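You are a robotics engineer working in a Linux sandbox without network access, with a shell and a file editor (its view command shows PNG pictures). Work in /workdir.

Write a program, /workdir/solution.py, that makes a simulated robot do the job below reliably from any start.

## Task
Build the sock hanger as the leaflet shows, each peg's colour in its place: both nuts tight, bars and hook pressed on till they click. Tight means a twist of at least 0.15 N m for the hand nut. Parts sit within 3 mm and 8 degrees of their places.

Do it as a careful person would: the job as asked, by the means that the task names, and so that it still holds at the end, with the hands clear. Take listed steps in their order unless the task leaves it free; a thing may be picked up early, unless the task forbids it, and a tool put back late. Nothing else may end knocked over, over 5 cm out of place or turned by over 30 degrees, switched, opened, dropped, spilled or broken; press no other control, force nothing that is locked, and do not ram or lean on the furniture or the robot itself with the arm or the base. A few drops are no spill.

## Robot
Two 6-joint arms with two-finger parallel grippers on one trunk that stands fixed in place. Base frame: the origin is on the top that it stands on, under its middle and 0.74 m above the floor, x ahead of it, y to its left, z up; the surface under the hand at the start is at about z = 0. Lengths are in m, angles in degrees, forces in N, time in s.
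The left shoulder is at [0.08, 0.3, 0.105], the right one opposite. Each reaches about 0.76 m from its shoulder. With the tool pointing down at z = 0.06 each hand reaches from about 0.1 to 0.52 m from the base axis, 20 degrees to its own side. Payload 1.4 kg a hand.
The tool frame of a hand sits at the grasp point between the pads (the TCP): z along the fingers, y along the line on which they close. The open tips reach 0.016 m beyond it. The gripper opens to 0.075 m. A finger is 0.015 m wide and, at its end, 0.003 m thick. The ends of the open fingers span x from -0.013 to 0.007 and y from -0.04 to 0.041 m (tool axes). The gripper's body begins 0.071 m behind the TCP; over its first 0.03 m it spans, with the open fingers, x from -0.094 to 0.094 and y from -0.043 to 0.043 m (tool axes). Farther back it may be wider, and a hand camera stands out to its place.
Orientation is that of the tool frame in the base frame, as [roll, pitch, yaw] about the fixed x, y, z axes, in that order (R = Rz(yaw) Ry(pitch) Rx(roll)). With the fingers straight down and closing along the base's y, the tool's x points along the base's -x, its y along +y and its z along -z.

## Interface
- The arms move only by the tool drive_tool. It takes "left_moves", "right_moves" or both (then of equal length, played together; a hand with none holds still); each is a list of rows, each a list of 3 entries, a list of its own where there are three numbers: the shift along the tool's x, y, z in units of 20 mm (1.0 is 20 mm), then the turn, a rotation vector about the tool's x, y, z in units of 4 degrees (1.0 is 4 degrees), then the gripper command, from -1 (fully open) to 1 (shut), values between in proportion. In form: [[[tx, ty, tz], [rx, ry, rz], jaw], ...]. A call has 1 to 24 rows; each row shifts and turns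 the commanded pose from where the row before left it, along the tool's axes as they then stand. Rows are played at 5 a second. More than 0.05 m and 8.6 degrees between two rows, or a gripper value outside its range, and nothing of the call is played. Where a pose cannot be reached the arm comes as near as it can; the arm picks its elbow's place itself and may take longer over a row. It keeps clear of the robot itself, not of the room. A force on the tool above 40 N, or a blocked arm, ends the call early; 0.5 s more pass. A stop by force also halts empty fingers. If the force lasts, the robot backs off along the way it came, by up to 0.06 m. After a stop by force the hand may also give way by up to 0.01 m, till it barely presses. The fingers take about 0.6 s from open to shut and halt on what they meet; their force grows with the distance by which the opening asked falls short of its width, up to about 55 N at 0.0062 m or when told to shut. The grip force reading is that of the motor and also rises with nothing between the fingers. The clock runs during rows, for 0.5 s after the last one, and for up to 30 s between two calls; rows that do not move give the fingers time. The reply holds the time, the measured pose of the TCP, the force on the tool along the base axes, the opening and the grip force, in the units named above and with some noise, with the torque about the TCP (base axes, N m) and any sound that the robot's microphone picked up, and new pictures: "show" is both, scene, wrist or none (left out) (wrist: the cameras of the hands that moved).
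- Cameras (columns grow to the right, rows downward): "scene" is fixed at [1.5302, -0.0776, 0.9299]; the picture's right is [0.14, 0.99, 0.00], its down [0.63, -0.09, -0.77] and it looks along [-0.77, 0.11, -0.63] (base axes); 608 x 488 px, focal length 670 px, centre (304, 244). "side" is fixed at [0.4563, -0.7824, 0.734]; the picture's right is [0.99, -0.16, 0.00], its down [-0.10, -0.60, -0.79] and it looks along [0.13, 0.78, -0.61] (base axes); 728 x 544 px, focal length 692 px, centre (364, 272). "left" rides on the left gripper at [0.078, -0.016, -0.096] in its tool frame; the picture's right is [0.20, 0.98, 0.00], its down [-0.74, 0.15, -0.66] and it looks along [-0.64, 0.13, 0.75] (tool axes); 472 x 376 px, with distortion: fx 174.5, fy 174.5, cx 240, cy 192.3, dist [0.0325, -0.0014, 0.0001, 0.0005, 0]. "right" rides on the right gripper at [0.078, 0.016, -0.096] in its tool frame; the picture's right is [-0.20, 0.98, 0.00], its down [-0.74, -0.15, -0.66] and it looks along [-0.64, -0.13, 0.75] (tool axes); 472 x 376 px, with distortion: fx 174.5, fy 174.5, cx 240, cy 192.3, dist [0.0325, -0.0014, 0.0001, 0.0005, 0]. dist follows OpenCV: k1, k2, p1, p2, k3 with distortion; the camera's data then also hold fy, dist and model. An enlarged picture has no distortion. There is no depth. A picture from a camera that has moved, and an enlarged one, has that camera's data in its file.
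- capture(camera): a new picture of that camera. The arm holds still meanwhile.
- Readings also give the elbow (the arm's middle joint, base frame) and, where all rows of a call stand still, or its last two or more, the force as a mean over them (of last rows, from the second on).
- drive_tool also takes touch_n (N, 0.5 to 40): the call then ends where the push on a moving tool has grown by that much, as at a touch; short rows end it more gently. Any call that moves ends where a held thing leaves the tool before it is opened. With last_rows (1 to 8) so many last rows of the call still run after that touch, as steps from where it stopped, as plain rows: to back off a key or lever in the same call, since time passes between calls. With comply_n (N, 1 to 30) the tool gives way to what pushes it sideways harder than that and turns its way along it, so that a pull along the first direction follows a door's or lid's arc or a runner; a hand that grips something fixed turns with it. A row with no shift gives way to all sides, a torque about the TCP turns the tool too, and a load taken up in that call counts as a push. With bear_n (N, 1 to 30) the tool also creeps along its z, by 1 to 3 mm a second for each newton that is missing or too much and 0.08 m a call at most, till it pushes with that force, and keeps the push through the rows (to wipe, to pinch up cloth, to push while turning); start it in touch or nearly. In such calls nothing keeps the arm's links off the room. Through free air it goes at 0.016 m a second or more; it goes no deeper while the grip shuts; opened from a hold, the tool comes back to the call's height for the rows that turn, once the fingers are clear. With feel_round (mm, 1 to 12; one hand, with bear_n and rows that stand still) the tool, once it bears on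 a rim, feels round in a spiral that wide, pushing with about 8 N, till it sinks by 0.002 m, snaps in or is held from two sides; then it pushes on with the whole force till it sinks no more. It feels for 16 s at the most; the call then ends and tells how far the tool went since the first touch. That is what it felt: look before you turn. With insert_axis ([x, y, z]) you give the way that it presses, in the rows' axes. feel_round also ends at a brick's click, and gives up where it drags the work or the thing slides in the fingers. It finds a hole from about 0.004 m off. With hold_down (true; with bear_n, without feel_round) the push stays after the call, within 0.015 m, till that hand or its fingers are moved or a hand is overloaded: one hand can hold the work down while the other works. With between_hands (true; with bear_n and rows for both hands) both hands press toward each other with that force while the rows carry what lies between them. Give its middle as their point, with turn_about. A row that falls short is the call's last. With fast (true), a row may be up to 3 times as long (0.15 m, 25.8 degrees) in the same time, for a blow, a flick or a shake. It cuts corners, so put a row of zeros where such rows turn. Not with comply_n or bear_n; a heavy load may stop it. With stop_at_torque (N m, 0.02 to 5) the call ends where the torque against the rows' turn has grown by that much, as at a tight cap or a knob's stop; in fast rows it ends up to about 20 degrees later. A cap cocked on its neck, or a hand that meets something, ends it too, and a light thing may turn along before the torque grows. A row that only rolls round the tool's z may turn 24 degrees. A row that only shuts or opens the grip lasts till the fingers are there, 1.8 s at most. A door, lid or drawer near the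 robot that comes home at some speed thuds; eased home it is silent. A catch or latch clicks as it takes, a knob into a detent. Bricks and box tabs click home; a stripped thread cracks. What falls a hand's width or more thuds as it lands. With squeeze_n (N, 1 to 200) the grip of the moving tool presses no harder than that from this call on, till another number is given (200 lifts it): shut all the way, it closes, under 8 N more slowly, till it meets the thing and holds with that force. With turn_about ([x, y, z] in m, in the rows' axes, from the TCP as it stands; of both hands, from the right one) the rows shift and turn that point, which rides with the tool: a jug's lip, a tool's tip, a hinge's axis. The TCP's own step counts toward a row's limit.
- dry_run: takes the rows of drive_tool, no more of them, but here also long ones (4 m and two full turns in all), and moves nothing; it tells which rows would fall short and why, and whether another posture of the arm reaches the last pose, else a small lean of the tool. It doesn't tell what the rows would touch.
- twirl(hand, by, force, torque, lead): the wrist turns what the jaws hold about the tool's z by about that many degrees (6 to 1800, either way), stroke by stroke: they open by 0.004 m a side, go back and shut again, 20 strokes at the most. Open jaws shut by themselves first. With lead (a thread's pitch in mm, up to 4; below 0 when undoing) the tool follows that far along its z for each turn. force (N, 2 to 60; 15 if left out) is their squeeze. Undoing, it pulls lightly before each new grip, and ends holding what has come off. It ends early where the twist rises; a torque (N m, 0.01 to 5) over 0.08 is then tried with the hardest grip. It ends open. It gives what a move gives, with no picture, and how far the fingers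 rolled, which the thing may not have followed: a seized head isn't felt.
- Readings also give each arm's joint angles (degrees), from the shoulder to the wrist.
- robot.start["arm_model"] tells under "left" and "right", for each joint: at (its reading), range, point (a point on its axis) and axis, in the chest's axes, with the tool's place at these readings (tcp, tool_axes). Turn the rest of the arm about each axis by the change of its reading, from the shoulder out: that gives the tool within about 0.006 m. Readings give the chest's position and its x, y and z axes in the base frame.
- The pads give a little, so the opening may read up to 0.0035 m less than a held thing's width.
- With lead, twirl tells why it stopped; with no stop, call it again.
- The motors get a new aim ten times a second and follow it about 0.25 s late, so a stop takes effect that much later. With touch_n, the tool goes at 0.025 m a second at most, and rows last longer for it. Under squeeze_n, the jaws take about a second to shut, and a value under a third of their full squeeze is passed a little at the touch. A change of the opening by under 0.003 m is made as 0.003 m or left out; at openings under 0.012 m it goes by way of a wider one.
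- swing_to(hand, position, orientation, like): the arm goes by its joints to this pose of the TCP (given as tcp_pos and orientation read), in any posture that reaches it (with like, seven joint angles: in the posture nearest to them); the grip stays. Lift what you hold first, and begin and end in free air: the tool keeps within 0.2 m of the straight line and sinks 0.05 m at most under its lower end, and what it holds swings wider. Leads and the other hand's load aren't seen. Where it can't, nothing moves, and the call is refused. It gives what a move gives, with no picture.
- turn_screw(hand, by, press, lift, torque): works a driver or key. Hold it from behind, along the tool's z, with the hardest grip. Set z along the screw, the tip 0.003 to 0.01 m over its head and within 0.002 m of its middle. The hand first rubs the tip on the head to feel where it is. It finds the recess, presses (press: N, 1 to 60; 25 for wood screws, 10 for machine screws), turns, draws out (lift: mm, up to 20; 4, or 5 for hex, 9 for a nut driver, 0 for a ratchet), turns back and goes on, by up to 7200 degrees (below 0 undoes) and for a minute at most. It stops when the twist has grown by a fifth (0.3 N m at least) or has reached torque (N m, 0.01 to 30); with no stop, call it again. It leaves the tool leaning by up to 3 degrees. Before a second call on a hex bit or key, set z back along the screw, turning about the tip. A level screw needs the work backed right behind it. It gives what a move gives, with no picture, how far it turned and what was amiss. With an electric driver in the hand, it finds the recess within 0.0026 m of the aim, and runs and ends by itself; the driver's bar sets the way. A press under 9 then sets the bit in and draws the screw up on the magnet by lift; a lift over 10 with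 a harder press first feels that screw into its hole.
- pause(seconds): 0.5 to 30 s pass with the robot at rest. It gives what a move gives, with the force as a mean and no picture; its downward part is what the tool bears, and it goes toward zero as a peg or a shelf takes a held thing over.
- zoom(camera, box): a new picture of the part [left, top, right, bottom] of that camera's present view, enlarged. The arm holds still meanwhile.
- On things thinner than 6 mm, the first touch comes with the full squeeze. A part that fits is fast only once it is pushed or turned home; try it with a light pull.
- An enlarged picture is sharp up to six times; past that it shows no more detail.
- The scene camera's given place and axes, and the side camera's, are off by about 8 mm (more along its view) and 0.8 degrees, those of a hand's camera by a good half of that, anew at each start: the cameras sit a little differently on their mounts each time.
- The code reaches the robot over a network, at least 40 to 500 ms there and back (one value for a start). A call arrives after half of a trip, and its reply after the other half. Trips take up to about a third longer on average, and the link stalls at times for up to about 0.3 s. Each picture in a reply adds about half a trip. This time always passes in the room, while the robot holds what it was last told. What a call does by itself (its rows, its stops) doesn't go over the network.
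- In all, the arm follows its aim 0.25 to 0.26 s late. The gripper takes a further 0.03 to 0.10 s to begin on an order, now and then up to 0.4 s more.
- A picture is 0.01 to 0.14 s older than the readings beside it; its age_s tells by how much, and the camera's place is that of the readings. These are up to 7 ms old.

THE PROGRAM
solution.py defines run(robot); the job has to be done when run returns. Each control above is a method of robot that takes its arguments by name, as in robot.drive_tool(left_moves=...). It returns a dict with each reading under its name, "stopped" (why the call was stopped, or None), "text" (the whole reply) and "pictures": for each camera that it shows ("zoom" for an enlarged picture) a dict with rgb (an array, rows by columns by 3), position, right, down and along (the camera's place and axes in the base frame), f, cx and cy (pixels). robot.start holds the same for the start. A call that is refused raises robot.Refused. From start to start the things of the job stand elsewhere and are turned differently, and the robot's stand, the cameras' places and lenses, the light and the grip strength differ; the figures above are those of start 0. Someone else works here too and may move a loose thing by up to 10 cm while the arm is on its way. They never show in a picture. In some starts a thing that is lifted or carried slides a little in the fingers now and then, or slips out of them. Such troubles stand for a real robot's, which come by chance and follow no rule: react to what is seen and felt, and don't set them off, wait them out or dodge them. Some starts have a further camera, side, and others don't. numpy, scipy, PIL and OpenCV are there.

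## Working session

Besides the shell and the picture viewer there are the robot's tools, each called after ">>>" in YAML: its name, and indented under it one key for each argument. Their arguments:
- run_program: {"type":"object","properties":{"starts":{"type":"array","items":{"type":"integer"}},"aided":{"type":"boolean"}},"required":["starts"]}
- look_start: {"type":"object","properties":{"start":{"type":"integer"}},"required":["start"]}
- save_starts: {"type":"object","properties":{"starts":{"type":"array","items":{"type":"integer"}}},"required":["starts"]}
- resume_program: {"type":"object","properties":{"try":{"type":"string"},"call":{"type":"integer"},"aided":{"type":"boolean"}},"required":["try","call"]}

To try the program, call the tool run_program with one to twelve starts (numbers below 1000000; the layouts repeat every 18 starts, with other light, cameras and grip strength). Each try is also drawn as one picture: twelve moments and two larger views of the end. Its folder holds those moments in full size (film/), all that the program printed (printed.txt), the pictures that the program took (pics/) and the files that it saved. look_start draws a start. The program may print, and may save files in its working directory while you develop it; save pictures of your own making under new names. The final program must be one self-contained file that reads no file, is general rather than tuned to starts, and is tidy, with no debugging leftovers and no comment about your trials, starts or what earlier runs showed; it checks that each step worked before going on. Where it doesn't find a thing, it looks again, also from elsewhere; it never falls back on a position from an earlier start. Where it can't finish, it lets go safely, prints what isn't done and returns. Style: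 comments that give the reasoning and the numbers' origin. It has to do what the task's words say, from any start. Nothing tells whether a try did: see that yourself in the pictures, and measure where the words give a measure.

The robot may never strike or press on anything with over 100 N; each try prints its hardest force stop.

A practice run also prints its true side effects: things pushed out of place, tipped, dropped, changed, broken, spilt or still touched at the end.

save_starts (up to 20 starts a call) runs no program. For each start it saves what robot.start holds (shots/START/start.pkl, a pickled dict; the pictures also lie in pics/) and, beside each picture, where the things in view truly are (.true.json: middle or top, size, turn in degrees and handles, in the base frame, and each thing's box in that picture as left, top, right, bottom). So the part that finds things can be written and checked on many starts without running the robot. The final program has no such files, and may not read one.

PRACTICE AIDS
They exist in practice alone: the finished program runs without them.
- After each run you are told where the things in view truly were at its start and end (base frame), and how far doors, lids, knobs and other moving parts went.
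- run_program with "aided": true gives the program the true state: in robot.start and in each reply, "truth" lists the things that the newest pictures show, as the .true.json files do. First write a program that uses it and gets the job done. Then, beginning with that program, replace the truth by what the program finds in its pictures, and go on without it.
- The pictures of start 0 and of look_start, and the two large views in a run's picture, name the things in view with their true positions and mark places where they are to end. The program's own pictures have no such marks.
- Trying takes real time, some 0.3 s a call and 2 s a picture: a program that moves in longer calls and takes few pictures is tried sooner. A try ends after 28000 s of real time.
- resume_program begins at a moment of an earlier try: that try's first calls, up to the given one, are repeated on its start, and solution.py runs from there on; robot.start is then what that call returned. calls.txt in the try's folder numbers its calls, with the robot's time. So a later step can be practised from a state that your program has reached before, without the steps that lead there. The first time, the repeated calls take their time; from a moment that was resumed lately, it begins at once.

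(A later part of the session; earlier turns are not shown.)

```bash
cd /workdir && sed -n 1,330p src/80_handling.py
```

```text
# ---------------------------------------------------------------- taking and placing

def opening_for(width):
    return max(width + 14 * MM, 0.02)


class Hold:
    """A way to hold a part, in the part's frame: the tool's pose once the jaws are shut (T), while they are
    open (reach) and, unless it comes from above, before it goes in (hover); and the part's width there."""

    def __init__(self, T, width, cost=0.0, reach=None, hover=None):
        self.T, self.width, self.cost, self.hover = T, width, cost, hover
        self.reach, self.opening = T if reach is None else reach, opening_for(width)


def fingertip(point, heading, tilt):
    """The tool's pose that has the fingers' lowest corner at this point (mm)."""
    return pose(pointing(heading * DEG, tilt * DEG), point * MM) @ shift(-6 * MM, 0, -TIP * MM)


def grasp(point, heading, tilt):
    """Steep fingers cover more of a part when their corner lies back a little, flat ones when it lies ahead."""
    return fingertip(point + rot_z(heading * DEG)[:, 0] * 0.2 * (tilt - 45), heading, tilt)


def places(x, y, z, turns=(0, 180)):
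    return [pose(rot_z(turn * DEG), np.array([x, y, z]) * MM) for turn in turns]


def holds(point, width, headings, cost=0.0, askew=(0,), tilts=range(11, 72, 3)):
    """Holds at a point of a part. Coming a little askew adds to the reach; the jaws then turn the part."""
    return [Hold(grasp(point, h, t), width * MM, cost + 0.03 * abs(t - 35) + 0.15 * abs(a), grasp(point, h + a, t))
            for h in headings for a in askew for t in tilts]


def leaflet_holds():
    """Holds on the board's top edge, with the fingers slanting along it. The hand's camera then hangs only
    3 mm behind the board, so the hand comes rolled away from it and straightens as it goes down."""
    out = []
    for tilt in range(56, 76, 3):
        for x in range(-40, 41, 10):
            T = pose(pointing(0, tilt * DEG), np.array([x, -BOARD / 2, LEAFLET_SLOPE - 12]) * MM)
            hover = shift(z=0.055) @ T @ pose(rot_y(-10 * DEG) @ rot_z(-25 * DEG))
            out.append(Hold(LEAFLET_BOARD @ T, BOARD * MM, 0.02 * abs(x) + 0.02 * tilt, hover=LEAFLET_BOARD @ hover))
            out[-1].opening = 0.045
    return out


def bar_holds():
    """Beside the hub, so that the fingers stay clear of the spine, or by an eye where the arm is too short
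    for that. With flat fingers on an eye, the hand's camera looks along the bar and can't see the hub."""
    out = []
    for side, (y, width, askew) in itertools.product((-1, 1), ((26, 12.9, 6), (37, 12.9, 6), (48, 12.9, 6), (85, 19.7, 18))):
        for tilts, cost in ((range(11, 51, 3), y / 60), (range(53, 72, 3), y / 60 + 1.5 * (y > BAR_EYE))):
            out += holds(np.array([0, side * y, 2]), width, [-side * 90], cost, range(-askew, askew + 1, 3), tilts)
    return out


def peg_holds():
    """The flatter the fingers, the more a pull on them bends the wrist. That can wedge a peg in its slot
    if it tips the peg across its width, where it has least play."""
    point, askew = np.array([0, 0, 2]), (0, -5, 5)
    narrow = holds(point, 13.7, (-90, 90), askew=askew)
    for hold in narrow:
        hold.cost += 0.6 * max(0.0, 121 - lean_of(hold.T) / DEG)
    return narrow + holds(point, 23.6, (0, 180), askew=askew, tilts=range(11, 81, 3))


def round_holds(floor, width, headings=range(0, 360, 10)):
    return holds(np.array([0, 0, floor]), width, headings)


HOLDS = {'bar': bar_holds(), 'post': round_holds(22, 15), 'nut': round_holds(8, 22), 'leaflet': leaflet_holds(),
         'hook': round_holds(4, 22, [h + turn for h in (0, 180) for turn in range(-30, 31, 10)]),
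         **dict.fromkeys(COLOURS, peg_holds())}
PRESS_HOLDS = {'bar': [Hold(grasp(np.array([0, 0, 5]), heading, tilt), 17 * MM, 0.12 * abs(tilt))
                       for heading in (-90, 90) for tilt in range(-12, 66, 3)], 'hook': HOLDS['hook']}

# Where a fallen part can be pinched: a point (mm), the line along which the jaws close, and the width there.
ALL_ROUND = turns(2, np.arange(0, 180, 10) * DEG)[:, :, 0]
PINCHES = {'nut': [((0, 0, 15), line, 22) for line in ALL_ROUND] + [((0, 0, 11), UP, NUT_HEIGHT)],
           'post': [((0, 0, 30), line, 15) for line in ALL_ROUND],
           'hook': [((0, 0, 12), line, 22) for line in ALL_ROUND],
           'bar': [((0, y, 7), line, width) for y in (-85, -48, -26, 26, 48, 85)
                   for line, width in (((1, 0, 0), 19.7 if abs(y) > BAR_EYE else 12.9), (UP, BEAM))],
           **dict.fromkeys(COLOURS, [((0, 0, z), line, width) for z, thick, wide in ((10, 13.7, 23.6), (-13, 10.3, 17.3), (-42, 10.3, 13))
                                     for line, width in (((1, 0, 0), thick), ((0, 1, 0), wide))])}


def fallen_holds(part, askew=(0,), tilts=range(-42, 67, 3)):
    """Holds from above on a part that lies anyhow, with the fingertips 2 mm off the ground."""
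    up, out = part.world()[2, :3], []
    for (point, line, width), side in itertools.product(PINCHES[part.name], (-1, 1)):
        point, line = np.array(point) * MM, side * np.array(line)
        top, slant = unit(up - (up @ line) * line), abs(up @ line)
        tips = cube((0, 0, TIP * MM), (6 * MM, opening_for(width * MM) / 2, 0))
        for tilt in tilts if slant < 0.4 else ():
            T = pose(np.c_[np.cross(line, top), line, top] @ pointing(0, tilt * DEG), point) @ shift(z=(6 - TIP) * MM)
            T[:3, 3] += top * max(0.0, part.shape.lowest(up) + 2 * MM - (apply(T, tips) @ up).min())
            out += [Hold(T, width * MM, 6 * slant + 0.02 * abs(tilt - 15) + 0.15 * abs(turn) + 30 * np.linalg.norm(point - part.shape.middle),
                         pose(rot_exp(top * turn * DEG), point) @ shift(*-point) @ T) for turn in askew]
    return out


NUT_OPENING = 0.034
APPROACH = 15 * MM
PROUD = {'bar': 7, 'nut': 10, 'hook': 9}  # mm; how far above its place a part may sit before it is driven home
FAIR_COST = dict.fromkeys(COLOURS, 12)  # a dearer way is compared with ways that change the grip


class Push:
    """An arm that pushes what it grips straight down, at a point, and turns it back if it sits askew."""

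    SINKING = 8 * MM  # the foam tray mostly gives way by this much at about 3 N, and then is firm

    def __init__(self, arm, point, askew):
        self.arm, self.start, self.point = arm, shift(*point), apply(inv(arm.hand.T), point)
        self.tool, self.force, self.snapped = pose(rot_z(-askew)) @ inv(self.start) @ arm.hand.T, 0.0, False
        self.most = arm.strength(arm.q, self.point)

    def sunk(self):
        return self.start[2, 3] - apply(self.arm.hand.T, self.point)[2]

    def to(self, force, rock=(0, 0, 0)):
        arm = self.arm
        sinking = np.clip(self.sunk(), 0, 2 * self.SINKING) if self.force > 3 < force else min(force / 4, 1) * self.SINKING
        self.force = min(force, self.most)
        arm.bear(self.force * UP, self.point)
        reply = arm.nudge(shift(z=-sinking) @ self.start @ pose(rot_exp(rock)) @ self.tool, free=False)
        self.snapped |= 'snap' in reply.get('heard', '')
        say('  push', arm.side, round(self.force, 1), (apply(arm.hand.T, self.point) - self.start[:3, 3]) @ KIT[:3, :3] * 1e3, rot_log((arm.hand.T @ inv(self.tool))[:3, :3]) @ KIT[:3, :3] / DEG, arm.force, (arm.aim - arm.q) / DEG if arm.aim is not None else None)
        if reply['stopped']:
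            self.most = max(15, 0.93 * self.force)

    def home(self, fast):
        """The least twist on a push fit makes it bind, so the hand rocks round as the force grows."""
        for step in range(28):
            if not self.snapped and not fast:
                self.to(min(7 + 3 * step, 11 + step), rot_z(2.4 * step)[:, 0] * 2 * DEG)
        while self.force > 4:
            self.to(max(4, self.force - 8))


class Station:
    """A pose of a part on a base frame, where it can be taken or left. It goes in straight down,
    first meets the base `entry` above that pose, and is let go `drop` above it."""

    def __init__(self, base, goal, entry=0.0, drop=0.0, cost=0.0, part=None):
        self.base, self.goal, self.entry, self.drop, self.cost, self.part = base, goal, entry, drop, cost, part
        self.rise = entry - drop + APPROACH

    def world(self):
        return self.base.world() @ shift(z=self.drop) @ self.goal


def slid(load, shift_mm, turn_deg):
    """Covariance of a load's pose in the hand: it can slide and turn along the pads, but hardly across them."""
    rot = load.T[:3, :3].T
    rates = np.block([[rot, rot @ np.cross(np.eye(3), load.T[:3, 3]).T], [np.zeros((3, 3)), rot]])
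    return rates @ spread((shift_mm, 0.5, shift_mm), (1, turn_deg, 1)) @ rates.T


def upright(part):
    return lean_of(part.world()) < 35 * DEG


def station_of(part):
    """A peg hangs deep in its slot, and whatever is up on the spine may sit on a stud."""
    deep = PEG_LENGTH - 7 if part.name in COLOURS and upright(part) else 15 * (part.world()[2, 3] > 0.08 or part.name == 'leaflet')
    return Station(part.parent, part.T, deep * MM, part=part)


class Handling(Finder):
    def __init__(self, robot):
        super().__init__(robot)
        self.ends, self.fast = {}, set()  # where each part belongs, and which ones have been driven home
        self.leaflet_home = None  # where the leaflet belongs, while it is away

    # --- planning

    def strain(self, arm, tools):
        """A cost for working at the first of some poses and passing the others, in batches. It grows near
        a joint's stop, and as the elbow straightens: under some 27 degrees the arm scatters and quivers."""
        joints = arm.joints(tools)
        margins = np.maximum(arm.kin.margin(joints), 1e-9)
        margin = np.minimum(margins[..., 0], margins.min(-1) + 4 * DEG)
        cost = (6 * DEG / margin) ** 2 + (38 * DEG / crook(joints).min(-1)) ** 4
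        possible = margins > 1e-9
        for point in arm.extremes:
            possible &= tools[..., 2, :3] @ point + tools[..., 2, 3] > 0
        return np.where(possible.all(-1), cost, np.inf)

    def room_for(self, part, T):
        """The gap between a part, if it were at T, and the other loose things."""
        return min(thing.shape.gap(apply(inv(thing.world()) @ T, SKINS[part.name])).min()
                   for thing in self.things if thing not in (part, self.tray))

    def full_strain(self, arm, station, hold, moved=()):
        """The same for one hold at one station, with a cost for coming near things."""
        T = station.world()
        tool = T @ (hold.reach if station.part else hold.T)
        tools = np.array([tool, arm.hover(tool) if hold.hover is None else T @ hold.hover, shift(z=station.rise) @ tool])
        cost = self.strain(arm, tools)
        if cost == math.inf or (station.part and station.part.shape.gap(apply(hold.T, arm.skin(hold.width + 4 * MM))).min() < MM):
            return math.inf
        if station.part and not np.allclose(hold.reach, hold.T) and self.room_for(station.part, tool @ inv(hold.T)) < 8 * MM:
            return math.inf  # as the jaws turn the part, it would sweep a neighbour away
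        ignore = ([station.part] if station.part else list(moved)) + self.other(arm).bodies()
        gap = self.gaps(arm, arm.joints(tools), hold.opening, ignore, reach=0.012).min()
        if gap <= 0 or self.gaps(arm, arm.joints(tools[:1]), hold.width, ignore, reach=MM).min() <= 0:
            return math.inf
        return cost + (4 * MM / gap) ** 2

    def plan(self, parts, ends, holds, relays=(), arms=None):
        """The cheapest way to bring one of the parts to one of the ends, with up to two changes of grip at
        the relays. Returns its cost and its first leg: arm, start, hold and end. Gaps take long to work out,
        so this is done only along the way that looks best so far."""
        stations = [station_of(part) for part in parts] + ends + list(relays)
        kinds = np.repeat([0, 1, 2], [len(parts), len(ends), len(relays)])
        grips = list(itertools.product(arms or self.arms, holds))
        Ts = np.array([station.world() for station in stations])[:, None]
        tools = np.where(kinds[:, None, None, None], Ts @ [hold.T for hold in holds], Ts @ [hold.reach for hold in holds])
        cost = np.hstack([self.strain(arm, tools[:, :, None]) + 0.1 for arm in arms or self.arms]).astype(np.float32)
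        # A peg that is held by its legs goes into nothing.
        cost[np.ix_([s.entry > 0 and not s.part for s in stations], [hold.T[2, 3] < 0 for _, hold in grips])] = np.inf
        of_station, of_grip = (np.array(costs, np.float32) for costs in ([s.cost for s in stations], [h.cost for _, h in grips]))
        sure = set()
        while len(sure) < 4000:
            to_go, legs = np.where(kinds == 1, of_station, np.inf), []
            for _ in range(3 if len(relays) else 1):
                leaving = cost + to_go[:, None]
                taking = cost + (leaving.min(0) + of_grip)
                legs.append((taking.min(1), taking.argmin(1), leaving.argmin(0)))
                to_go = np.where(kinds == 2, legs[-1][0] + of_station, np.inf)
            total, last, at = min((leg[0][i], count, i) for count, leg in enumerate(legs) for i in range(len(parts)))
            if total == math.inf:
                break
            way = []
            for _, grip, end in legs[last::-1]:
                way += [(at, grip[at]), (end[grip[at]], grip[at])]
                at = way[-1][0]
            if sure.issuperset(way):
                arm, hold = grips[way[0][1]]
                say('plan', parts[0].name, round(total, 1), len(sure), [(grips[g][0].side, (pose_step(self.tray.T, stations[i].world())[:3] * 1e3).round().tolist(), tilt(inv(KIT) @ stations[i].world() @ grips[g][1].T)[:2], round(crook(grips[g][0].joints(shift(z=stations[i].rise) @ stations[i].world() @ (grips[g][1].reach if stations[i].part else grips[g][1].T))) / DEG)) for i, g in way])
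                return total, arm, stations[way[0][0]], hold, stations[way[1][0]]
            for i, grip in set(way) - sure:
                cost[i, grip] = self.full_strain(grips[grip][0], stations[i], grips[grip][1], parts * (len(parts) == 1))
            sure.update(way)
        return (math.inf,)

    def spots(self, name, rot, cost=2.5, lift=0.0):
        """Places, free and open from above, for a part with these axes, turned every way: on the mat and,
        a little dearer, on the bare table where the leaflet stood."""
        rest, ways = pose(rot, (lift - SHAPES[name].lowest(rot[2])) * UP), range(0, 360, 30)
        Ts = np.array([T @ rest for x in range(-340, 341, 40) for y in range(-100, 101, 40) for T in places(x, y, MAT_TOP, ways)])
        outline = (SKINS[name] @ Ts[:, :3, :3].transpose(0, 2, 1) + Ts[:, None, :3, 3]) * (1, 1, 0)
        points = np.hstack([outline + 0.028 * UP, outline + 0.08 * UP])
        gap = np.min([thing.shape.gap(apply(inv(thing.world()) @ self.tray.T, points)).min(1)
                      for thing in self.things if thing.parent not in (arm.hand for arm in self.arms)], 0)
        out = [Station(self.tray, T, cost=cost) for T in Ts[(gap > 0.015) & np.all(np.abs(outline[..., :2]) < (0.365, 0.122), (1, 2))]]
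        if self.leaflet_home is not None:
            out += [Station(self.tray, inv(self.tray.T) @ self.leaflet_home @ T @ rest, cost=cost + 3)
                    for x in range(-150, 151, 60) for y in (-70, -130) for T in places(x, y, 0, ways)]
        return out

    def relays(self, name):
        """Free places where a part can be left upright for another grip: a rack's slot, or anywhere on the mat."""
        if name not in COLOURS:
            return self.spots(name, np.eye(3))
        taken = [thing.T[:3, 3] for thing in self.things if thing.parent is self.tray and upright(thing)]
        return [Station(self.tray, seat @ turn, PEG_LENGTH * MM, 4 * MM, 6) for seat in SEATS[name] for turn in places(0, 0, 0)
                if np.linalg.norm(taken - seat[:3, 3], axis=1).min() > 0.02]

    def righting(self, part, ends):
        """A way to stand a fallen part up, perhaps after laying it where that is easier. Failing that, it is
        let go so far turned up that it topples onto its next face; or it is first fetched into the open."""
        T, holds = inv(self.tray.T) @ part.world(), fallen_holds(part)
        if not holds:
            return (math.inf,)
        lean = lean_of(T)
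        axis = unit(np.cross(T[:3, 2 if 10 * DEG < lean < 150 * DEG else 0], UP))  # a bar is to roll about its length
        ends = ends + self.relays(part.name)
        for angle, lift, cost in ((70, 13, 30), (60, 6, 40)):  # the more it is turned, the lower the hand's body hangs
            ends += self.spots(part.name, rot_exp(axis * min(angle * DEG, lean)) @ T[:3, :3], cost, lift * MM)
        lying = T[:3, :3] if abs(lean - 90 * DEG) < 12 * DEG else rot_exp(axis * (lean - 90 * DEG)) @ T[:3, :3]
        way = self.plan([part], ends, holds, self.spots(part.name, lying, 6, 2 * MM))
        if way[0] > 80:
            holds = fallen_holds(part, range(-36, 37, 12), range(-42, 67, 6))
            way = min(way, self.plan([part], self.spots(part.name, T[:3, :3], 70, 2 * MM)[::-7], holds), key=lambda way: way[0])
        return way

    def way(self, parts, ends):
        """The next leg for one of the parts (arm, start, hold and end), or nothing if there is none."""
        standing, way = [part for part in parts if upright(part)], (math.inf,)
        if standing:
            name = standing[0].name
            way = self.plan(standing, ends, HOLDS[name])
            if way[0] > FAIR_COST.get(name, 8):
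                way = self.plan(standing, ends, HOLDS[name], self.relays(name))
        for part in parts:
            if len(way) == 1 and not (part in standing and station_of(part).entry):
                way = self.righting(part, ends)
        return way[1:]

    def easiest(self, arm, stations):
        """The station at which the load, as it now is in the hand, can be left with least strain."""
        hold = Hold(inv(arm.load.T), arm.width)
        rough = self.strain(arm, np.reshape([station.world() @ hold.T for station in stations], (-1, 1, 4, 4)))
        rough = np.argsort(rough + [station.cost for station in stations])[:100]
        merit, station = best_of([(-math.inf, None)] + [(-self.full_strain(arm, stations[i], hold) - stations[i].cost, stations[i]) for i in rough])
        if station is None:
            raise Trouble(f'there is no place to leave the {arm.load.name}')
        return station

    # --- taking

    def attach(self, arm, part, hold):
        """The pads centre the part and square it up; along their faces it stays as it lay."""
        miss = pose_step(part.world() @ hold.reach, arm.hand.T) * (1, 0, 1, 0, 1, 0)
        part.T, part.parent, arm.load, arm.held = inv(step_pose(hold.T, miss)), arm.hand, part, arm.width

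    def detach(self, arm, parent):
        part, arm.load = arm.load, None
        part.T, part.parent = inv(parent.world()) @ part.world(), parent
        arm.bear()

    def carrying(self, arm, T):
        """The tool's pose that has the load at T."""
```

```bash
cd /workdir && sed -n 331,640p src/80_handling.py
```

```text
        return T @ inv(arm.load.T)

    def grip(self, arm, part, hold, hard=True):
        self.travel(arm, arm.hover(part.world() @ hold.reach), hold.opening)
        region = cube((part.world() @ hold.T)[:3, 3], 0.06)
        loose = part if part.parent is self.tray else self.spine
        level = lean_of(part.T) < 0.5 * DEG
        loose.cov = spine_doubt() if loose is not part else spread((2, 2, 0.5), (0.3, 0.3, 1.5)) if level else spread(2, 3)
        if not self.keep(self.look(arm, region, [loose], part), part):
            raise Trouble(f'the {part.name} is not where it was')
        T = part.world() @ hold.reach
        arm.slide(arm.raised(T, 5 * MM))
        self.keep(self.look(arm, region, attempts=2))
        arm.settle(T)
        say('  grip', (arm.hand.T - T)[:3, 3] @ KIT[:3, :3] * 1e3)
        arm.set_jaws(0, 7)  # slowly at first, or a long part that the jaws turn is flung round
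        if hard:
            arm.set_jaws(0, 200)
        if not -4.2 * MM < arm.width - hold.width < 3 * MM:  # the pads give by up to 3.5 mm
            raise Trouble(f'the jaws did not close on the {part.name}')

    def take(self, arm, start, hold):
        """A peg can wedge in its slot and take the tray along. So it is drawn out in a grip so light that it
        can turn between the pads, and by stages; if the hand stays behind, it is let down again."""
        part, stages = start.part, (0.018, 0.036) if start.entry > 0.03 else ()
        self.grip(arm, part, hold, hard=not stages)
        self.attach(arm, part, hold)
        T = arm.hand.T
        for height in stages:
            arm.slide(shift(z=height) @ T)
            say('  lift', height, (arm.hand.T - T)[:3, 3] @ KIT[:3, :3] * 1e3, pose_step(T, arm.hand.T)[3:] / DEG, arm.force)
            if np.linalg.norm(pose_step(T, arm.hand.T)[3:]) > 4 * DEG:
                arm.slide(T, 0.3, free=False)
                self.detach(arm, start.base)
                raise Trouble(f'the {part.name} sticks in its slot')
        arm.slide(shift(z=start.rise) @ T if start.entry else arm.raised(T, start.rise))
        if stages:
            arm.set_jaws(0, 200)

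    # --- placing

    def watch(self, arm, base, point, doubt=1.0, cameras=1, pressed=False):
        """Finds the load in the hand, and the hand against what is to take it."""
        part, holders = arm.load, base.chain()[:-2]
        base.cov = spread(0.2, (0.1, 0.1, 0.25))
        self.spine.cov = spine_doubt(part) + pressed * spread((0, 0, 1.4), (1, 0.25, 0))
        self.tray.cov = spread((0.2, 0.2, 1.4), 0.05)
        for part.cov, attempts in ((spread(doubt, doubt), 1), (slid(part, 5, 9) + spread(1, 1), 2 if pressed else 4)):
            fit = self.look(arm, cube(point, 0.045), [part] + (holders or [self.tray] * pressed), part, cameras, pressed, attempts)
            if fit.agrees() and fit.shows(part, 0.6):
                return fit
            fit.undo()
        raise Trouble(f'the {part.name} is not seen in the hand')

    def eased(self, arm, T):
        """The tool's pose that has the load at T. A peg's tip has so much play that the peg may lean
        about it, if that eases the arm."""
        if arm.load.name not in COLOURS:
            return self.carrying(arm, T)
        tip, axis = shift(z=-PEG_LENGTH * MM), arm.load.T[1, :3]
        leans = np.array([0, -1, 1, -2, 2, -3, 3, -4, 4, -5, 5, -6, 6])
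        tools = np.array([self.carrying(arm, T @ tip @ pose(rot_exp(axis * lean * DEG)) @ inv(tip)) for lean in leans])
        return tools[np.argmin(self.strain(arm, tools[:, None]) + (leans / (1.5 + abs(axis[0]))) ** 2)]

    def enter(self, arm, end):
        """Lowers the load a little way into its place. Each move scatters by about as much as the
        parts have play, so it may take some tries. The arm is so soft that a miss does no harm,
        and a look shows by how much it missed."""
        part, base, aside, mark = arm.load, end.base, np.zeros(2), np.zeros(2)
        tip = -PEG_LENGTH * MM * UP * (part.name in COLOURS)
        mouth = apply(base.world() @ end.goal, 0.5 * end.entry * UP)
        shallow = end.entry - end.drop < 0.01
        deep = 6 * MM if shallow else 3.5 * MM  # a part that is let go less far in can tip off

        def over(height):
            """The load keeps the lean that it needs at 7 mm and above."""
            T = self.eased(arm, base.world() @ shift(*aside + mark, end.entry + max(height, 7 * MM)) @ end.goal)
            return shift(*base.world()[:3, 2] * min(height - 7 * MM, 0)) @ T

        def stands():
            return apply(inv(base.world()) @ part.world(), tip) - apply(end.goal, tip) - end.entry * UP

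        def peck(cameras):
            """Where the load is seen to get. The joints trail by about as much as it is to go in, so the aim is
            lowered till the hand has come down, and again if the load is seen to stick near the mouth."""
            for depth in (7, 10, 12, 15) if shallow else (7, 11, 15):
                arm.nudge(over(-depth * MM), free=False)
                if stands()[2] < -3.5 * MM or depth == 15:
                    say('  read', stands() * 1e3)
                    fit = self.watch(arm, base, mouth, cameras=cameras, pressed=True)
                    seen = stands()
                    say('  peck', depth, 'seen', seen * 1e3, pose_step(base.world() @ end.goal, part.world())[3:] / DEG, 'base', pose_step(fit.priors[-1], fit.free[-1].T) * MMD)
                    fit.undo()
                    if not -deep < seen[2] < -0.7 * MM:
                        break
            return seen

        self.travel(arm, over(APPROACH))
        self.keep(self.watch(arm, base, mouth, 2.5))
        if end.entry == 0:
            return arm.slide(over(-MM), 0.3, free=False)
        for attempt in range(18):
            # A view can be off by 2 mm, so later tries use all cameras, and their mark spirals outward.
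            cameras, mark = 1 + (attempt > 0), 0.65 * MM * math.sqrt(max(attempt - 2, 0)) * rot_z(2.4 * attempt)[:2, 0]
            arm.nudge(over(7 * MM))
            if attempt % 4 == 1 or attempt == 0 or part.name in COLOURS:
                self.keep(self.watch(arm, base, mouth, cameras=cameras))
            say('  over', stands() * 1e3, 'aside', aside * 1e3, 'roll', round(rot_log(self.spine.T[:3, :3])[0] / DEG, 1), 'crook', round(crook(arm.q) / DEG))
            seen = peck(cameras)
            if seen[2] < 0.5 * MM - deep:
                break
            aside -= np.clip(seen[:2] - mark, -3 * MM, 3 * MM) * max(0.6 - 0.1 * attempt, 0.3)
        else:
            raise Trouble(f'the {part.name} did not go in')
        if not shallow:
            T = self.carrying(arm, end.world())
            arm.slide(T if arm.kin.margin(arm.joints(T)) > 0 else self.eased(arm, end.world()), 0.3, free=False)
        say('  down', pose_step(base.world() @ end.goal, part.world()) * MMD, arm.force)

    def leave(self, arm, end):
        part = arm.load
        self.enter(arm, end)
        self.detach(arm, end.base)
        part.T = end.goal.copy()
        self.back_off(arm, opening_for(arm.held + 2 * MM))
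        self.check(arm, part)

    def back_off(self, arm, opening):
        arm.bear()
        arm.set_jaws(max(opening, arm.width))
        with contextlib.suppress(Trouble):
            arm.slide(arm.hover(arm.hand.T))

    def check(self, arm, part):
        """Looks whether a part that was just let go sits about where it is thought to."""
        loose = [self.spine] if self.spine in part.chain() else []
        part.cov = spread((1, 1, 4), 1.5) if loose else standing(1.5, 2) if lean_of(part.T) < DEG else spread(2, 4)
        self.spine.cov = spine_doubt(part)
        fit = self.look(arm, cube(apply(part.world(), part.shape.middle), 0.06), [part] + loose, part)
        say(part.name, pose_step(fit.priors[-1 - len(loose)], part.T) * MMD, 'spine', pose_step(shift(z=.088), self.spine.T) * MMD)
        if not self.keep(fit, part):
            raise Trouble(f'the {part.name} is not where it was left')

    def sits(self, part, end):
        """Whether a part is at an end: nuts and push fits stay up on their mates till they are driven home."""
        miss = pose_step(end.base.world() @ end.goal, part.world())
        if part.name == 'nut':
            miss[3:] = lean_of(inv(end.base.world()) @ part.world()), 0, 0
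        slack = 3 * MM if end.entry else 8 * MM
        return np.hypot(*miss[:2]) < slack and -4 * MM < miss[2] < PROUD.get(part.name, 3) * MM and np.linalg.norm(miss[3:]) < 8 * DEG

    # --- mishaps

    def put_down(self, arm):
        """Lowers whatever the hand holds till it touches, and lets go."""
        if arm.load is not None:
            T = arm.load.world()
            with contextlib.suppress(Trouble):
                arm.slide(shift(z=-T[2, 3] - arm.load.shape.lowest(T[2, :3])) @ arm.hand.T, 0.3, free=False, touch_n=6)
        if arm.load is not None:
            self.detach(arm, ROOM)
        self.back_off(arm, opening_for(arm.held + 0.01))

    def unload(self, arm, start=None):
        """Draws the load clear of things and leaves it where it can be taken anew, if need be just as it
        hangs or as it lay at the start. Returns whether it was then seen there."""
        part = arm.load
        back = [Station(start.base, start.goal)] if start and start.entry == 0 else []
        try:
            for _ in range(5):
                if self.gaps(arm, arm.joints()[None], arm.width, load=part).min() < 6 * MM:
                    arm.slide(arm.raised(arm.hand.T, 0.015), 0.3)
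            self.leave(arm, self.easiest(arm, [station for station in back if lean_of(station.goal) < DEG] + self.relays(part.name)))
            return True
        except Trouble as trouble:
            print(trouble)
            say('TROUBLE2', trouble)
        with contextlib.suppress(Trouble):
            if arm.load is not None:
                rots = [(inv(self.tray.T) @ thing.world())[:3, :3] for thing in [part] + back]
                spot = self.easiest(arm, back + [spot for rot in rots for spot in self.spots(part.name, rot)])
                self.travel(arm, self.carrying(arm, shift(z=APPROACH) @ spot.world()))
        self.put_down(arm)
        return False

    def relocate(self, part):
        """Finds a part anew; it may be in its place, or part of the way in."""
        seats = [(end.base, shift(z=height * MM) @ end.goal) for end in self.ends[part] for height in range(PROUD.get(part.name, 1))]
        self.refind(part, seats + [(part.parent, part.T)])

    def bring(self, parts, ends):
        """Brings one of the parts to one of the ends, whatever goes wrong on the way, and returns it."""
        begun = []
        for _ in range(24):
            for part, end in itertools.product(parts, ends):
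                if self.sits(part, end):
                    part.T, part.parent, self.ends[part] = inv(end.base.world()) @ part.world(), end.base, ends
                    return part
            way = self.way(begun, ends) or self.way([part for part in parts if part not in begun], ends)
            if not way:
                raise Trouble(f'neither arm can take the {parts[0].name} to its place')
            arm, start, hold, end = way
            part = start.part
            begun, self.ends[part] = [part], ends
            try:
                self.rest(self.other(arm))
                self.take(arm, start, hold)
                self.leave(arm, end)
                if hold not in HOLDS[part.name] or (end in ends and not self.sits(part, end)):
                    self.relocate(part)  # it may have toppled either way
            except Trouble as trouble:
                print(trouble)
                say('TROUBLE', trouble)
                hold.cost += 2  # so that the same mishap isn't met again and again
                if arm.load is None:
                    self.back_off(arm, hold.opening)
                    self.relocate(part)
                elif not self.unload(arm, start):
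                    self.relocate(part)
        raise Trouble(f'the {parts[0].name} did not get to its place')

    def restore(self, part):
        """Makes sure that a part which was brought to its place is still there."""
        self.relocate(part)
        self.bring([part], self.ends[part])

    # --- pressing

    def press_hold(self, arm, part, urge):
        """A hold in which the arm is at ease and, the more so the greater the urge, strong."""
        def merit(hold):
            strain = self.full_strain(arm, Station(part.parent, part.T, -APPROACH, part=part), hold)
            if strain == math.inf:
                return -strain
            return urge * arm.strength(arm.joints(part.world() @ hold.T), inv(hold.T)[:3, 3]) - strain - hold.cost

        best, hold = best_of([(merit(hold), hold) for hold in PRESS_HOLDS[part.name]])
        if best == -math.inf:
            raise Trouble(f'the {arm.side} arm can\'t get at the {part.name} to press it')
        say('press', arm.side, part.name, tilt(hold.T)[:2], round(best, 1), arm.strength(arm.joints(part.world() @ hold.T), inv(hold.T)[:3, 3]), round(crook(arm.joints(part.world() @ hold.T)) / DEG))
        return hold

    def press(self, team, urge):
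        """Each arm of a team pushes its part home till it snaps; meanwhile the other one bears down
        a little as a counterweight."""
        pushes, holds = {}, {arm: self.press_hold(arm, part, urge) for arm, part in team.items()}
        for arm in self.arms:
            if arm not in team:
                self.rest(arm)
        try:
            for arm, part in team.items():
                self.grip(arm, part, holds[arm])
                pushes[part] = Push(arm, apply(part.world(), 0.005 * UP), wrap(yaw_of(part.T), math.pi))
            for force in (1.5, 4):
                for push in pushes.values():
                    push.to(force)
            for part, push in pushes.items():
                push.home(part in self.fast)
            for force in (1.5, 0):
                for push in pushes.values():
                    push.to(force)
        finally:
            self.fast |= {part for part, push in pushes.items() if push.snapped}
            for arm in team:
                arm.bear()
                arm.set_jaws(holds[arm].opening)
            for arm in team:
                self.back_off(arm, holds[arm].opening)

    # --- turning

    def stroke(self, arm, nut, stud):
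        """The longest clockwise stroke round a nut, as tool poses about the foot of its stud.
        The wrist can't stand upright this far out, so the slanting hand has to swing round the stud."""
        headings = math.degrees(math.atan2(*(stud - arm.kin.base)[1::-1])) + np.arange(90, -91, -3)
        best = []
        for tilt in range(45, 66, 4):
            tools = np.array([grasp(np.array([0, 0, PLATE + 11]), heading, tilt) for heading in headings])
            joints = arm.joints(shift(*stud) @ tools)
            free = (arm.kin.margin(joints) > 5 * DEG) & (crook(joints) > 42 * DEG)  # a straighter arm scatters in height
            if free.any():
                free[free] = self.gaps(arm, joints[free], NUT_OPENING, [nut] + self.other(arm).bodies(), reach=0.012).min(1) > 4 * MM
            for run in np.split(np.arange(len(tools)), np.nonzero(np.diff(free))[0] + 1):
                if free[run[0]] and len(run) > len(best) + 1:
                    best = tools[run]
        return best

    def turn(self, arm, tools, squeeze, pace, **options):
        """One stroke: grips, turns, opens and swings back. Returns how far it turned, and whether the twist stopped it."""
        arm.settle(tools[0], 2 * MM, 4)
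        arm.set_jaws(0, squeeze)
        if abs(arm.width - 0.0205) > 2.5 * MM:
            arm.set_jaws(NUT_OPENING)
            raise Trouble('the jaws did not close on the nut')
        start = arm.hand.T
        arm.bear(1.2 * UP)  # else the scatter in height could lift the light hanger off its cradle
        reply = arm.follow(arm.joints(tools @ inv(tools[0]) @ start), pace, free=False, **options)
        turned = -yaw_of(arm.hand.T @ inv(start))
        say('  turn', squeeze, round(turned / DEG), arm.width, arm.torque, reply['stopped'], [k for k in reply if k.startswith('stop')])
        arm.bear()
        arm.set_jaws(NUT_OPENING)
        arm.follow(arm.joints(tools[:max(2, round(turned / (3 * DEG)) + 1)][::-1]), 1.25)
        return turned, 'the torque grew' in str(reply['stopped'])
```

```bash
cd /workdir && . dev/tv.sh && cat dev/tv.sh && tv 044_start0 150 340 210 | tail -90
```

```text
tv () 
{ 
    awk -v a="$2" -v b="$3" '{n=substr($1,2)+0} n>=a&&n<=b' runs/$1/trace.txt | grep -v "  read\|  push\|\] cpu\| locate \|  turn" | awk '{k=$1; if($3=="fit"){if($0~/BAD/&&n[k]++<1)print} else print}' | cut -c1-${4:-190}
}
[150 188s] bar [ 0.19 -0.41  1.14  1.54 -1.19  0.76] spine [ 0.88 -0.04  0.47  1.53  0.05  0.08]
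[150 188s] plan bar 6.1 22 [('right', [347.0, -0.0, 20.0], (50, 91), 36), ('right', [136.0, 0.0, 91.0], (52, 91), 80)]
[157 195s]   grip [0.07 0.68 0.54]
[166 204s]   over [-1.72  0.72  9.36] aside [0. 0.] roll 1.5 crook 84
[169 206s]   peck 7 seen [ 0.13  1.15 -1.38] [-0.66  0.4  -0.07] base [-0.05  0.17 -1.42  0.13  0.13  0.08]
[172 207s]   peck 10 seen [-0.23  0.54 -8.72] [-0.18  0.   -0.11] base [-0.15  0.06 -0.68  0.14  0.21  0.04]
[172 207s]   down [ 0.23 -0.26 -0.73  0.07 -0.1   0.01] [-0.4  0.1  1.5]
[176 210s] bar [-0.25 -0.05  1.4   1.5  -1.55  0.01] spine [0.27 0.07 0.07 1.49 0.12 0.02]
[176 210s] checkpoint loose
[176 210s] press right bar (42, -90) 8.7 30.459723766310805 38
[176 210s] press left bar (6, 90) 14.0 34.0 49
[185 219s]   grip [0.48 0.38 0.85]
[194 231s]   grip [-0.68  0.15  0.53]
[215 251s] EXTRA {'heard': 'snap'}
[226 260s] EXTRA {'heard': 'snap'}
[240 272s] tray [ 0.01 -1.92  0.    0.   -0.01 -0.22]
[243 274s] bar [ 0.21  0.16  0.24  1.69 -0.19  0.4 ] spine [-0.01  0.04 -0.03  1.67 -0.01 -0.04]
[245 274s] bar [ 0.91 -0.11  0.18 -1.43 -1.76  0.62] spine [ 0.12  0.05  0.12  1.49 -0.08  0.07]
[245 274s] press right bar (36, -90) 11.3 34.0 39
[254 287s]   grip [-0.57  0.33 -0.1 ]
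[261 295s] EXTRA {'heard': 'snap'}
[270 302s] tray [ 0.15 -0.59  0.    0.   -0.   -0.05]
[273 304s] bar [ 0.09  0.19 -0.08  1.52 -0.19  0.24] spine [ 0.2  -0.2   0.08  1.57 -0.02  0.07]
[273 304s] press right bar (30, 90) 12.4 34.0 46
[279 310s] TROUBLE the bar is not where it was
[281 310s] tray [-0.06  0.03  0.    0.    0.01 -0.01]
[283 310s] strays []
[289 320s] press right bar (27, 90) 29.4 34.0 42
[296 331s] TROUBLE the bar is not where it was
[298 331s] tray [ 0.02  0.02  0.    0.   -0.01  0.01]
[300 331s] strays []
[306 341s] press right bar (27, 90) 46.4 34.0 43
[313 353s] TROUBLE the bar is not where it was
[315 353s] tray [ 0.    0.02  0.    0.   -0.01  0.01]
[317 353s] strays []
[323 363s] press right bar (27, 90) 63.4 34.0 43
[330 375s] TROUBLE the bar is not where it was
[332 375s] tray [ 0.03  0.01  0.    0.   -0.01  0.01]
[334 375s] strays []
[340 384s] Traceback (most recent call last):
```

```bash
cd /workdir && cat src/70_cell.py
```

```text
# ---------------------------------------------------------------- the workplace

def cube(middle, half):
    return np.asarray(middle) + np.array(list(np.ndindex(2, 2, 2))) * 2 * np.asarray(half) - half


def spaced(path, step):
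    """The same path of joints in even steps."""
    done = np.r_[0, np.cumsum(np.linalg.norm(np.diff(path, axis=0) * (1, 1, 1, 0.6, 0.6, 0.4), axis=1) + 1e-9)]
    marks = np.linspace(0, done[-1], int(done[-1] / step) + 3)
    return np.transpose([np.interp(marks, done, column) for column in path.T])


def relaxed(path, faults):
    """Bends a path, like a taut string, away from where it has faults (Gauss-Newton)."""
    for turn in range(26):
        path = spaced(path, max(5 - 0.17 * turn, 2.2 - 0.02 * turn) * DEG)
        trials = path[1:-1, None] + 0.002 * np.eye(7, 6, -1)
        miss = faults(trials.reshape(-1, 6)).reshape(len(trials), 7, -1) + 4 * MM
        if turn > 15 and miss.max() < 2.5 * MM:
            break
        weight = (miss[:, :1] > 0) / np.sqrt(1 + np.sum(miss[:, :1] > 0, 2, keepdims=True))
        rates = (miss[:, 1:] - miss[:, :1]) / 0.002 * weight
        bend = np.diff(np.eye(len(path)), 2, axis=0)
        tension = 0.002 * np.kron(bend.T @ bend + 0.01 * np.eye(len(path)), np.eye(6))[6:-6, 6:-6]
        pull = (rates @ (miss[:, :1] * weight).transpose(0, 2, 1)).ravel() + 0.002 * (bend.T @ bend @ path)[1:-1].ravel()
        step = np.linalg.solve(block_diag(*(rates @ rates.transpose(0, 2, 1))) + tension + 0.001 * np.eye(len(pull)), pull)
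        path[1:-1] -= np.clip(step, -5 * DEG, 5 * DEG).reshape(-1, 6)
    return path


class Cell:
    """All that is known of the workplace, with the means to look at it and to move in it."""

    # Postures in which an arm is well out of the other one's way.
    HOME = {'left': np.array([-6, -25, 75, 76, 0, 0]) * DEG, 'right': np.array([-45, 20, 55, 80, 0, 0]) * DEG}

    def __init__(self, robot):
        self.robot, pictures = robot, robot.start['pictures']
        self.arms = [Arm(robot, side) for side in ('left', 'right')]
        self.fixed = [Camera(name, pictures[name], Frame(camera_pose(pictures[name]), spread((8, 8, 14), 0.8)))
                      for name in ('scene', 'side') if name in pictures]
        self.stand = [Frame(np.eye(4), shape=TRUNK_SHAPE, name='trunk')] + [arm.foot for arm in self.arms]
        self.things, self.random = [], np.random.default_rng(0)
        self.missed = []  # things that are being looked for, and may yet be where they were

    def add(self, name, T, parent=ROOM):
        self.things.append(Frame(T, None, parent, SHAPES[name], name))
        return self.things[-1]

    def other(self, arm):
        return self.arms[arm is self.arms[0]]

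    def kit(self):
        return [thing for thing in self.things if thing.name != 'leaflet']

    def scene(self):
        return self.things + self.stand + [body for arm in self.arms for body in arm.bodies()]

    # --- looking

    def snap(self, camera, points=None):
        """An enlarged picture of the region that holds these points (the whole view if left out)."""
        arm = next((arm for arm in self.arms if arm.camera is camera), None)
        if arm and crook(arm.q) < 40 * DEG:
            self.robot.pause(seconds=0.8)  # an outstretched arm quivers after a move
        box = [0, 0, *map(int, camera.size)] if points is None else camera.box_round(points)
        picture = self.robot.zoom(camera=camera.name, box=box)['pictures']['zoom']
        if arm:
            q = arm.kin.joints(camera_pose(picture) @ inv(arm.told_mount))
            arm.set_joints(q if np.all(np.abs(q - arm.q) < 2 * DEG) else arm.q)
        return View(picture, camera.frame)

    def refit_tray(self):
        """The tray slides a little under side loads, and more if something catches on it."""
        region = apply(self.tray.T, cube((0, 0, 0.06), (0.3, 0.12, 0.06)))
        views = [self.snap(camera, region) for camera in self.fixed]
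        for doubt, tries in ((4, 1), (15, 4), (40, 6)):
            self.tray.cov = standing(doubt, doubt / 4)
            fit = Fit(views, self.kit(), self.scene(), [self.tray]).solve(tries)
            say('tray', pose_step(fit.priors[0], self.tray.T) * MMD)
            if fit.agrees():
                return
            fit.undo()

    def fit(self, shots, free, bodies, attempts=4):
        """Takes pictures (each shot is a camera and a region), and fits the `free` frames to them, and with
        these the cameras and hands concerned. If the views don't bear that out, it waits till all is still
        and tries harder with new ones, then looks whether the tray has slid, then doubts the hands."""
        views = [self.snap(*shot) for shot in shots]
        eyes = [view.eye for view in views]
        arms = {arm: arm.cov for arm in self.arms if any(arm.hand in frame.chain() for frame in eyes + bodies)}
        free = [arm.hand for arm in arms] + [camera.frame for camera in self.fixed if camera.frame in eyes] + free
        unsure = any(np.trace(arm.hand.cov[:3, :3]) > (8 * MM) ** 2 for arm in arms)
        for attempt in range(attempts if arms else 2):
            if attempt == 1:
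                self.robot.pause(seconds=1.5)
                views = [self.snap(*shot) for shot in shots]
            if attempt == 2:
                self.refit_tray()
            if attempt == 3:
                views = views + [self.snap(arm.camera) for arm in arms if arm.camera.frame in eyes]
                for arm in arms:
                    arm.trust(arm.cov + arm.first_cov)
            fit = Fit(views, bodies, self.scene(), free).solve(5 if attempt or unsure else 1)
            if fit.agrees():
                return fit
            fit.undo()
        for arm, cov in arms.items():
            arm.trust(cov)
        return fit

    def keep(self, fit, body=None, least=0.4):
        """Undoes a fit that is not borne out or doesn't show the body. Else the hands and the fixed cameras
        are calibrated by it, though not beyond some tenths of a millimetre, as the shapes have their faults."""
        if not (fit.agrees() and fit.shows(body, least)):
            fit.undo()
            return False
        for arm in self.arms:
            if arm.hand in fit.free:
                info = np.linalg.inv(fit.cov_of(arm.hand) + spread(0.25, 0.1)) + 0.02 * np.linalg.inv(arm.hand.cov)
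                arm.learn_place(fit.priors[fit.free.index(arm.hand)], np.linalg.inv(info))
        for camera in self.fixed:
            if camera.frame in fit.free:
                camera.frame.cov = fit.cov_of(camera.frame) + spread((0.3, 0.3, 1), 0.02)
        return True

    def find_mount(self, arm):
        """The fingers, open and nearly shut, show where the camera truly sits on the hand."""
        for opening in (FULL_OPENING, 0.02):
            arm.set_jaws(opening)
            tips = np.concatenate([apply(finger.world(), cube((-0.02, 0, -0.012), (0.032, 0.014, 0.034))) for finger in arm.fingers])
            fit = Fit([self.snap(arm.camera, tips)], arm.fingers, self.scene(), [arm.camera.frame]).solve()
            if fit.support()[0] < 0.4:
                fit.undo()
                return False
            arm.camera.frame.cov = fit.cov + spread(0.4, 0.1)
        return True

    # --- moving

    def gaps(self, arm, joints, opening, ignore=(), load=None, reach=0.03):
        """The gap from each point of an arm and its load to all else, for a batch of true joints."""
        tools, links = arm.layout(joints)
        skin = arm.skin(opening)
        if load is not None:
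            skin = np.r_[skin, apply(load.T, SKINS[load.name])]
        points = skin @ tools[:, :3, :3].transpose(0, 2, 1) + tools[:, None, :3, 3]
        shoulder, upper = links[:, :1], unit(links[:, 3:4] - links[:, :1])
        along = np.clip(np.sum((points - shoulder) * upper, 2, keepdims=True), 0, UPPER_ARM)
        own = np.linalg.norm(points - shoulder - along * upper, axis=2) - LINK_RADIUS - 8 * MM
        of_skin = np.minimum(np.minimum(points[..., 2], own), reach)
        of_links = np.full(links.shape[:2], reach + LINK_RADIUS)
        low, high = points.min(1), points.max(1)
        for body in self.scene() + self.missed:
            if body in ignore or body is arm.load or body in arm.bodies():
                continue
            T = body.world()
            corners = apply(T, cube(body.shape.middle, (body.shape.high - body.shape.low) / 2))
            near = np.nonzero(np.all((high > corners.min(0) - reach) & (low < corners.max(0) + reach), 1))[0]
            if len(near):
                of_skin[near] = np.minimum(of_skin[near], body.shape.gap(apply(inv(T), points[near]), reach))
            if body is not arm.foot and corners[:, 2].max() > 0.135:
                of_links = np.minimum(of_links, body.shape.gap(apply(inv(T), links), reach + LINK_RADIUS))
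        if load is not None and load.shape.radius > 0.15:
            T = tools @ load.T
            of_links = np.minimum(of_links, load.shape.gap((links - T[:, None, :3, 3]) @ T[:, :3, :3], reach + LINK_RADIUS))
        return np.c_[of_skin, of_links - LINK_RADIUS]

    def route(self, arm, goal, opening, room, lean=math.pi):
        """A path of true joints that keeps `room` from things (near its ends, what these have)
        and leans the hand by no more than `lean`; None if none is found."""
        start = arm.joints()
        ends = np.array([start, goal])
        had, tips = self.gaps(arm, ends, opening, load=arm.load, reach=room), arm.kin.tool(ends)
        play = min(4 * DEG, *arm.kin.margin(ends))

        def faults(joints):
            """By how much each demand is missed, in metres or, for angles, as an arc of 0.2 m."""
            tools = arm.kin.tool(joints)
            away = np.linalg.norm(tools[:, None, :3, 3] - tips[:, :3, 3], axis=2)
            need = np.minimum(room, (had.min(1) - 4 * MM + 0.12 * away).min(1))
            leaning = np.arccos(np.clip((tools[:, :3, :3] @ tips[0, 2, :3])[:, 2], -1, 1))
            return np.c_[need[:, None] - self.gaps(arm, joints, opening, load=arm.load, reach=room + 6 * MM),
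                         0.2 * (leaning - lean), 0.2 * (play - 2 * DEG - arm.kin.margin(joints))]

        # Drawing the shoulder back raises the hand from any posture.
        arches = [np.array([start, start - back, goal - back, goal]) for back in np.outer((0, 6, 12, 22), np.eye(6)[1] * DEG)]
        for k, arch in enumerate(arches + arches[::-1]):
            path = spaced(arch if k < len(arches) else relaxed(arch, faults), 1.5 * DEG)
            if all(faults(path[i::5]).max() < max(MM, (k - 3) * 0.13 * had.min()) for i in range(min(5, len(path)))):
                return path
        return None

    def draw_back(self, arm):
        """Draws a load out from under things, level and toward the wrist, if that way is free."""
        T = shift(*-0.06 * unit((arm.hand.T[:3, 2] + 0.3 * (arm.hand.T[:3, 3] - arm.kin.base)) * (1, 1, 0))) @ arm.hand.T
        path = arm.line(arm.hand.T, T)
        free = arm.load is not None and arm.kin.margin(path).min() > 0 and self.gaps(arm, path[1:], arm.width, load=arm.load).min() > MM
        if free:
            arm.slide(T, 0.4)
        return free

    def travel(self, arm, T, opening=None, pace=1.0, room=0.018, lean=math.pi):
        goal = arm.joints(T) if np.ndim(T) == 2 else T
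        if arm.kin.margin(goal) < -3 * DEG:
            raise Trouble(f'out of the {arm.side} arm\'s reach')
        for attempt in range(4):
            path = self.route(arm, goal, max(arm.width, opening or 0), room, lean)
            if path is not None:
                break
            if attempt == 3 or not self.draw_back(arm):
                raise Trouble(f'no free way for the {arm.side} arm')
        if opening is not None:
            arm.jaw = 1 - 2 * opening / FULL_OPENING
        reply = arm.follow(path, pace)
        if reply['stopped']:
            raise Trouble(f'the {arm.side} arm was stopped: {reply["stopped"]}')

    def rest(self, arm):
        if np.abs(arm.joints() - self.HOME[arm.side]).max() > 3 * DEG:
            self.travel(arm, self.HOME[arm.side])
```

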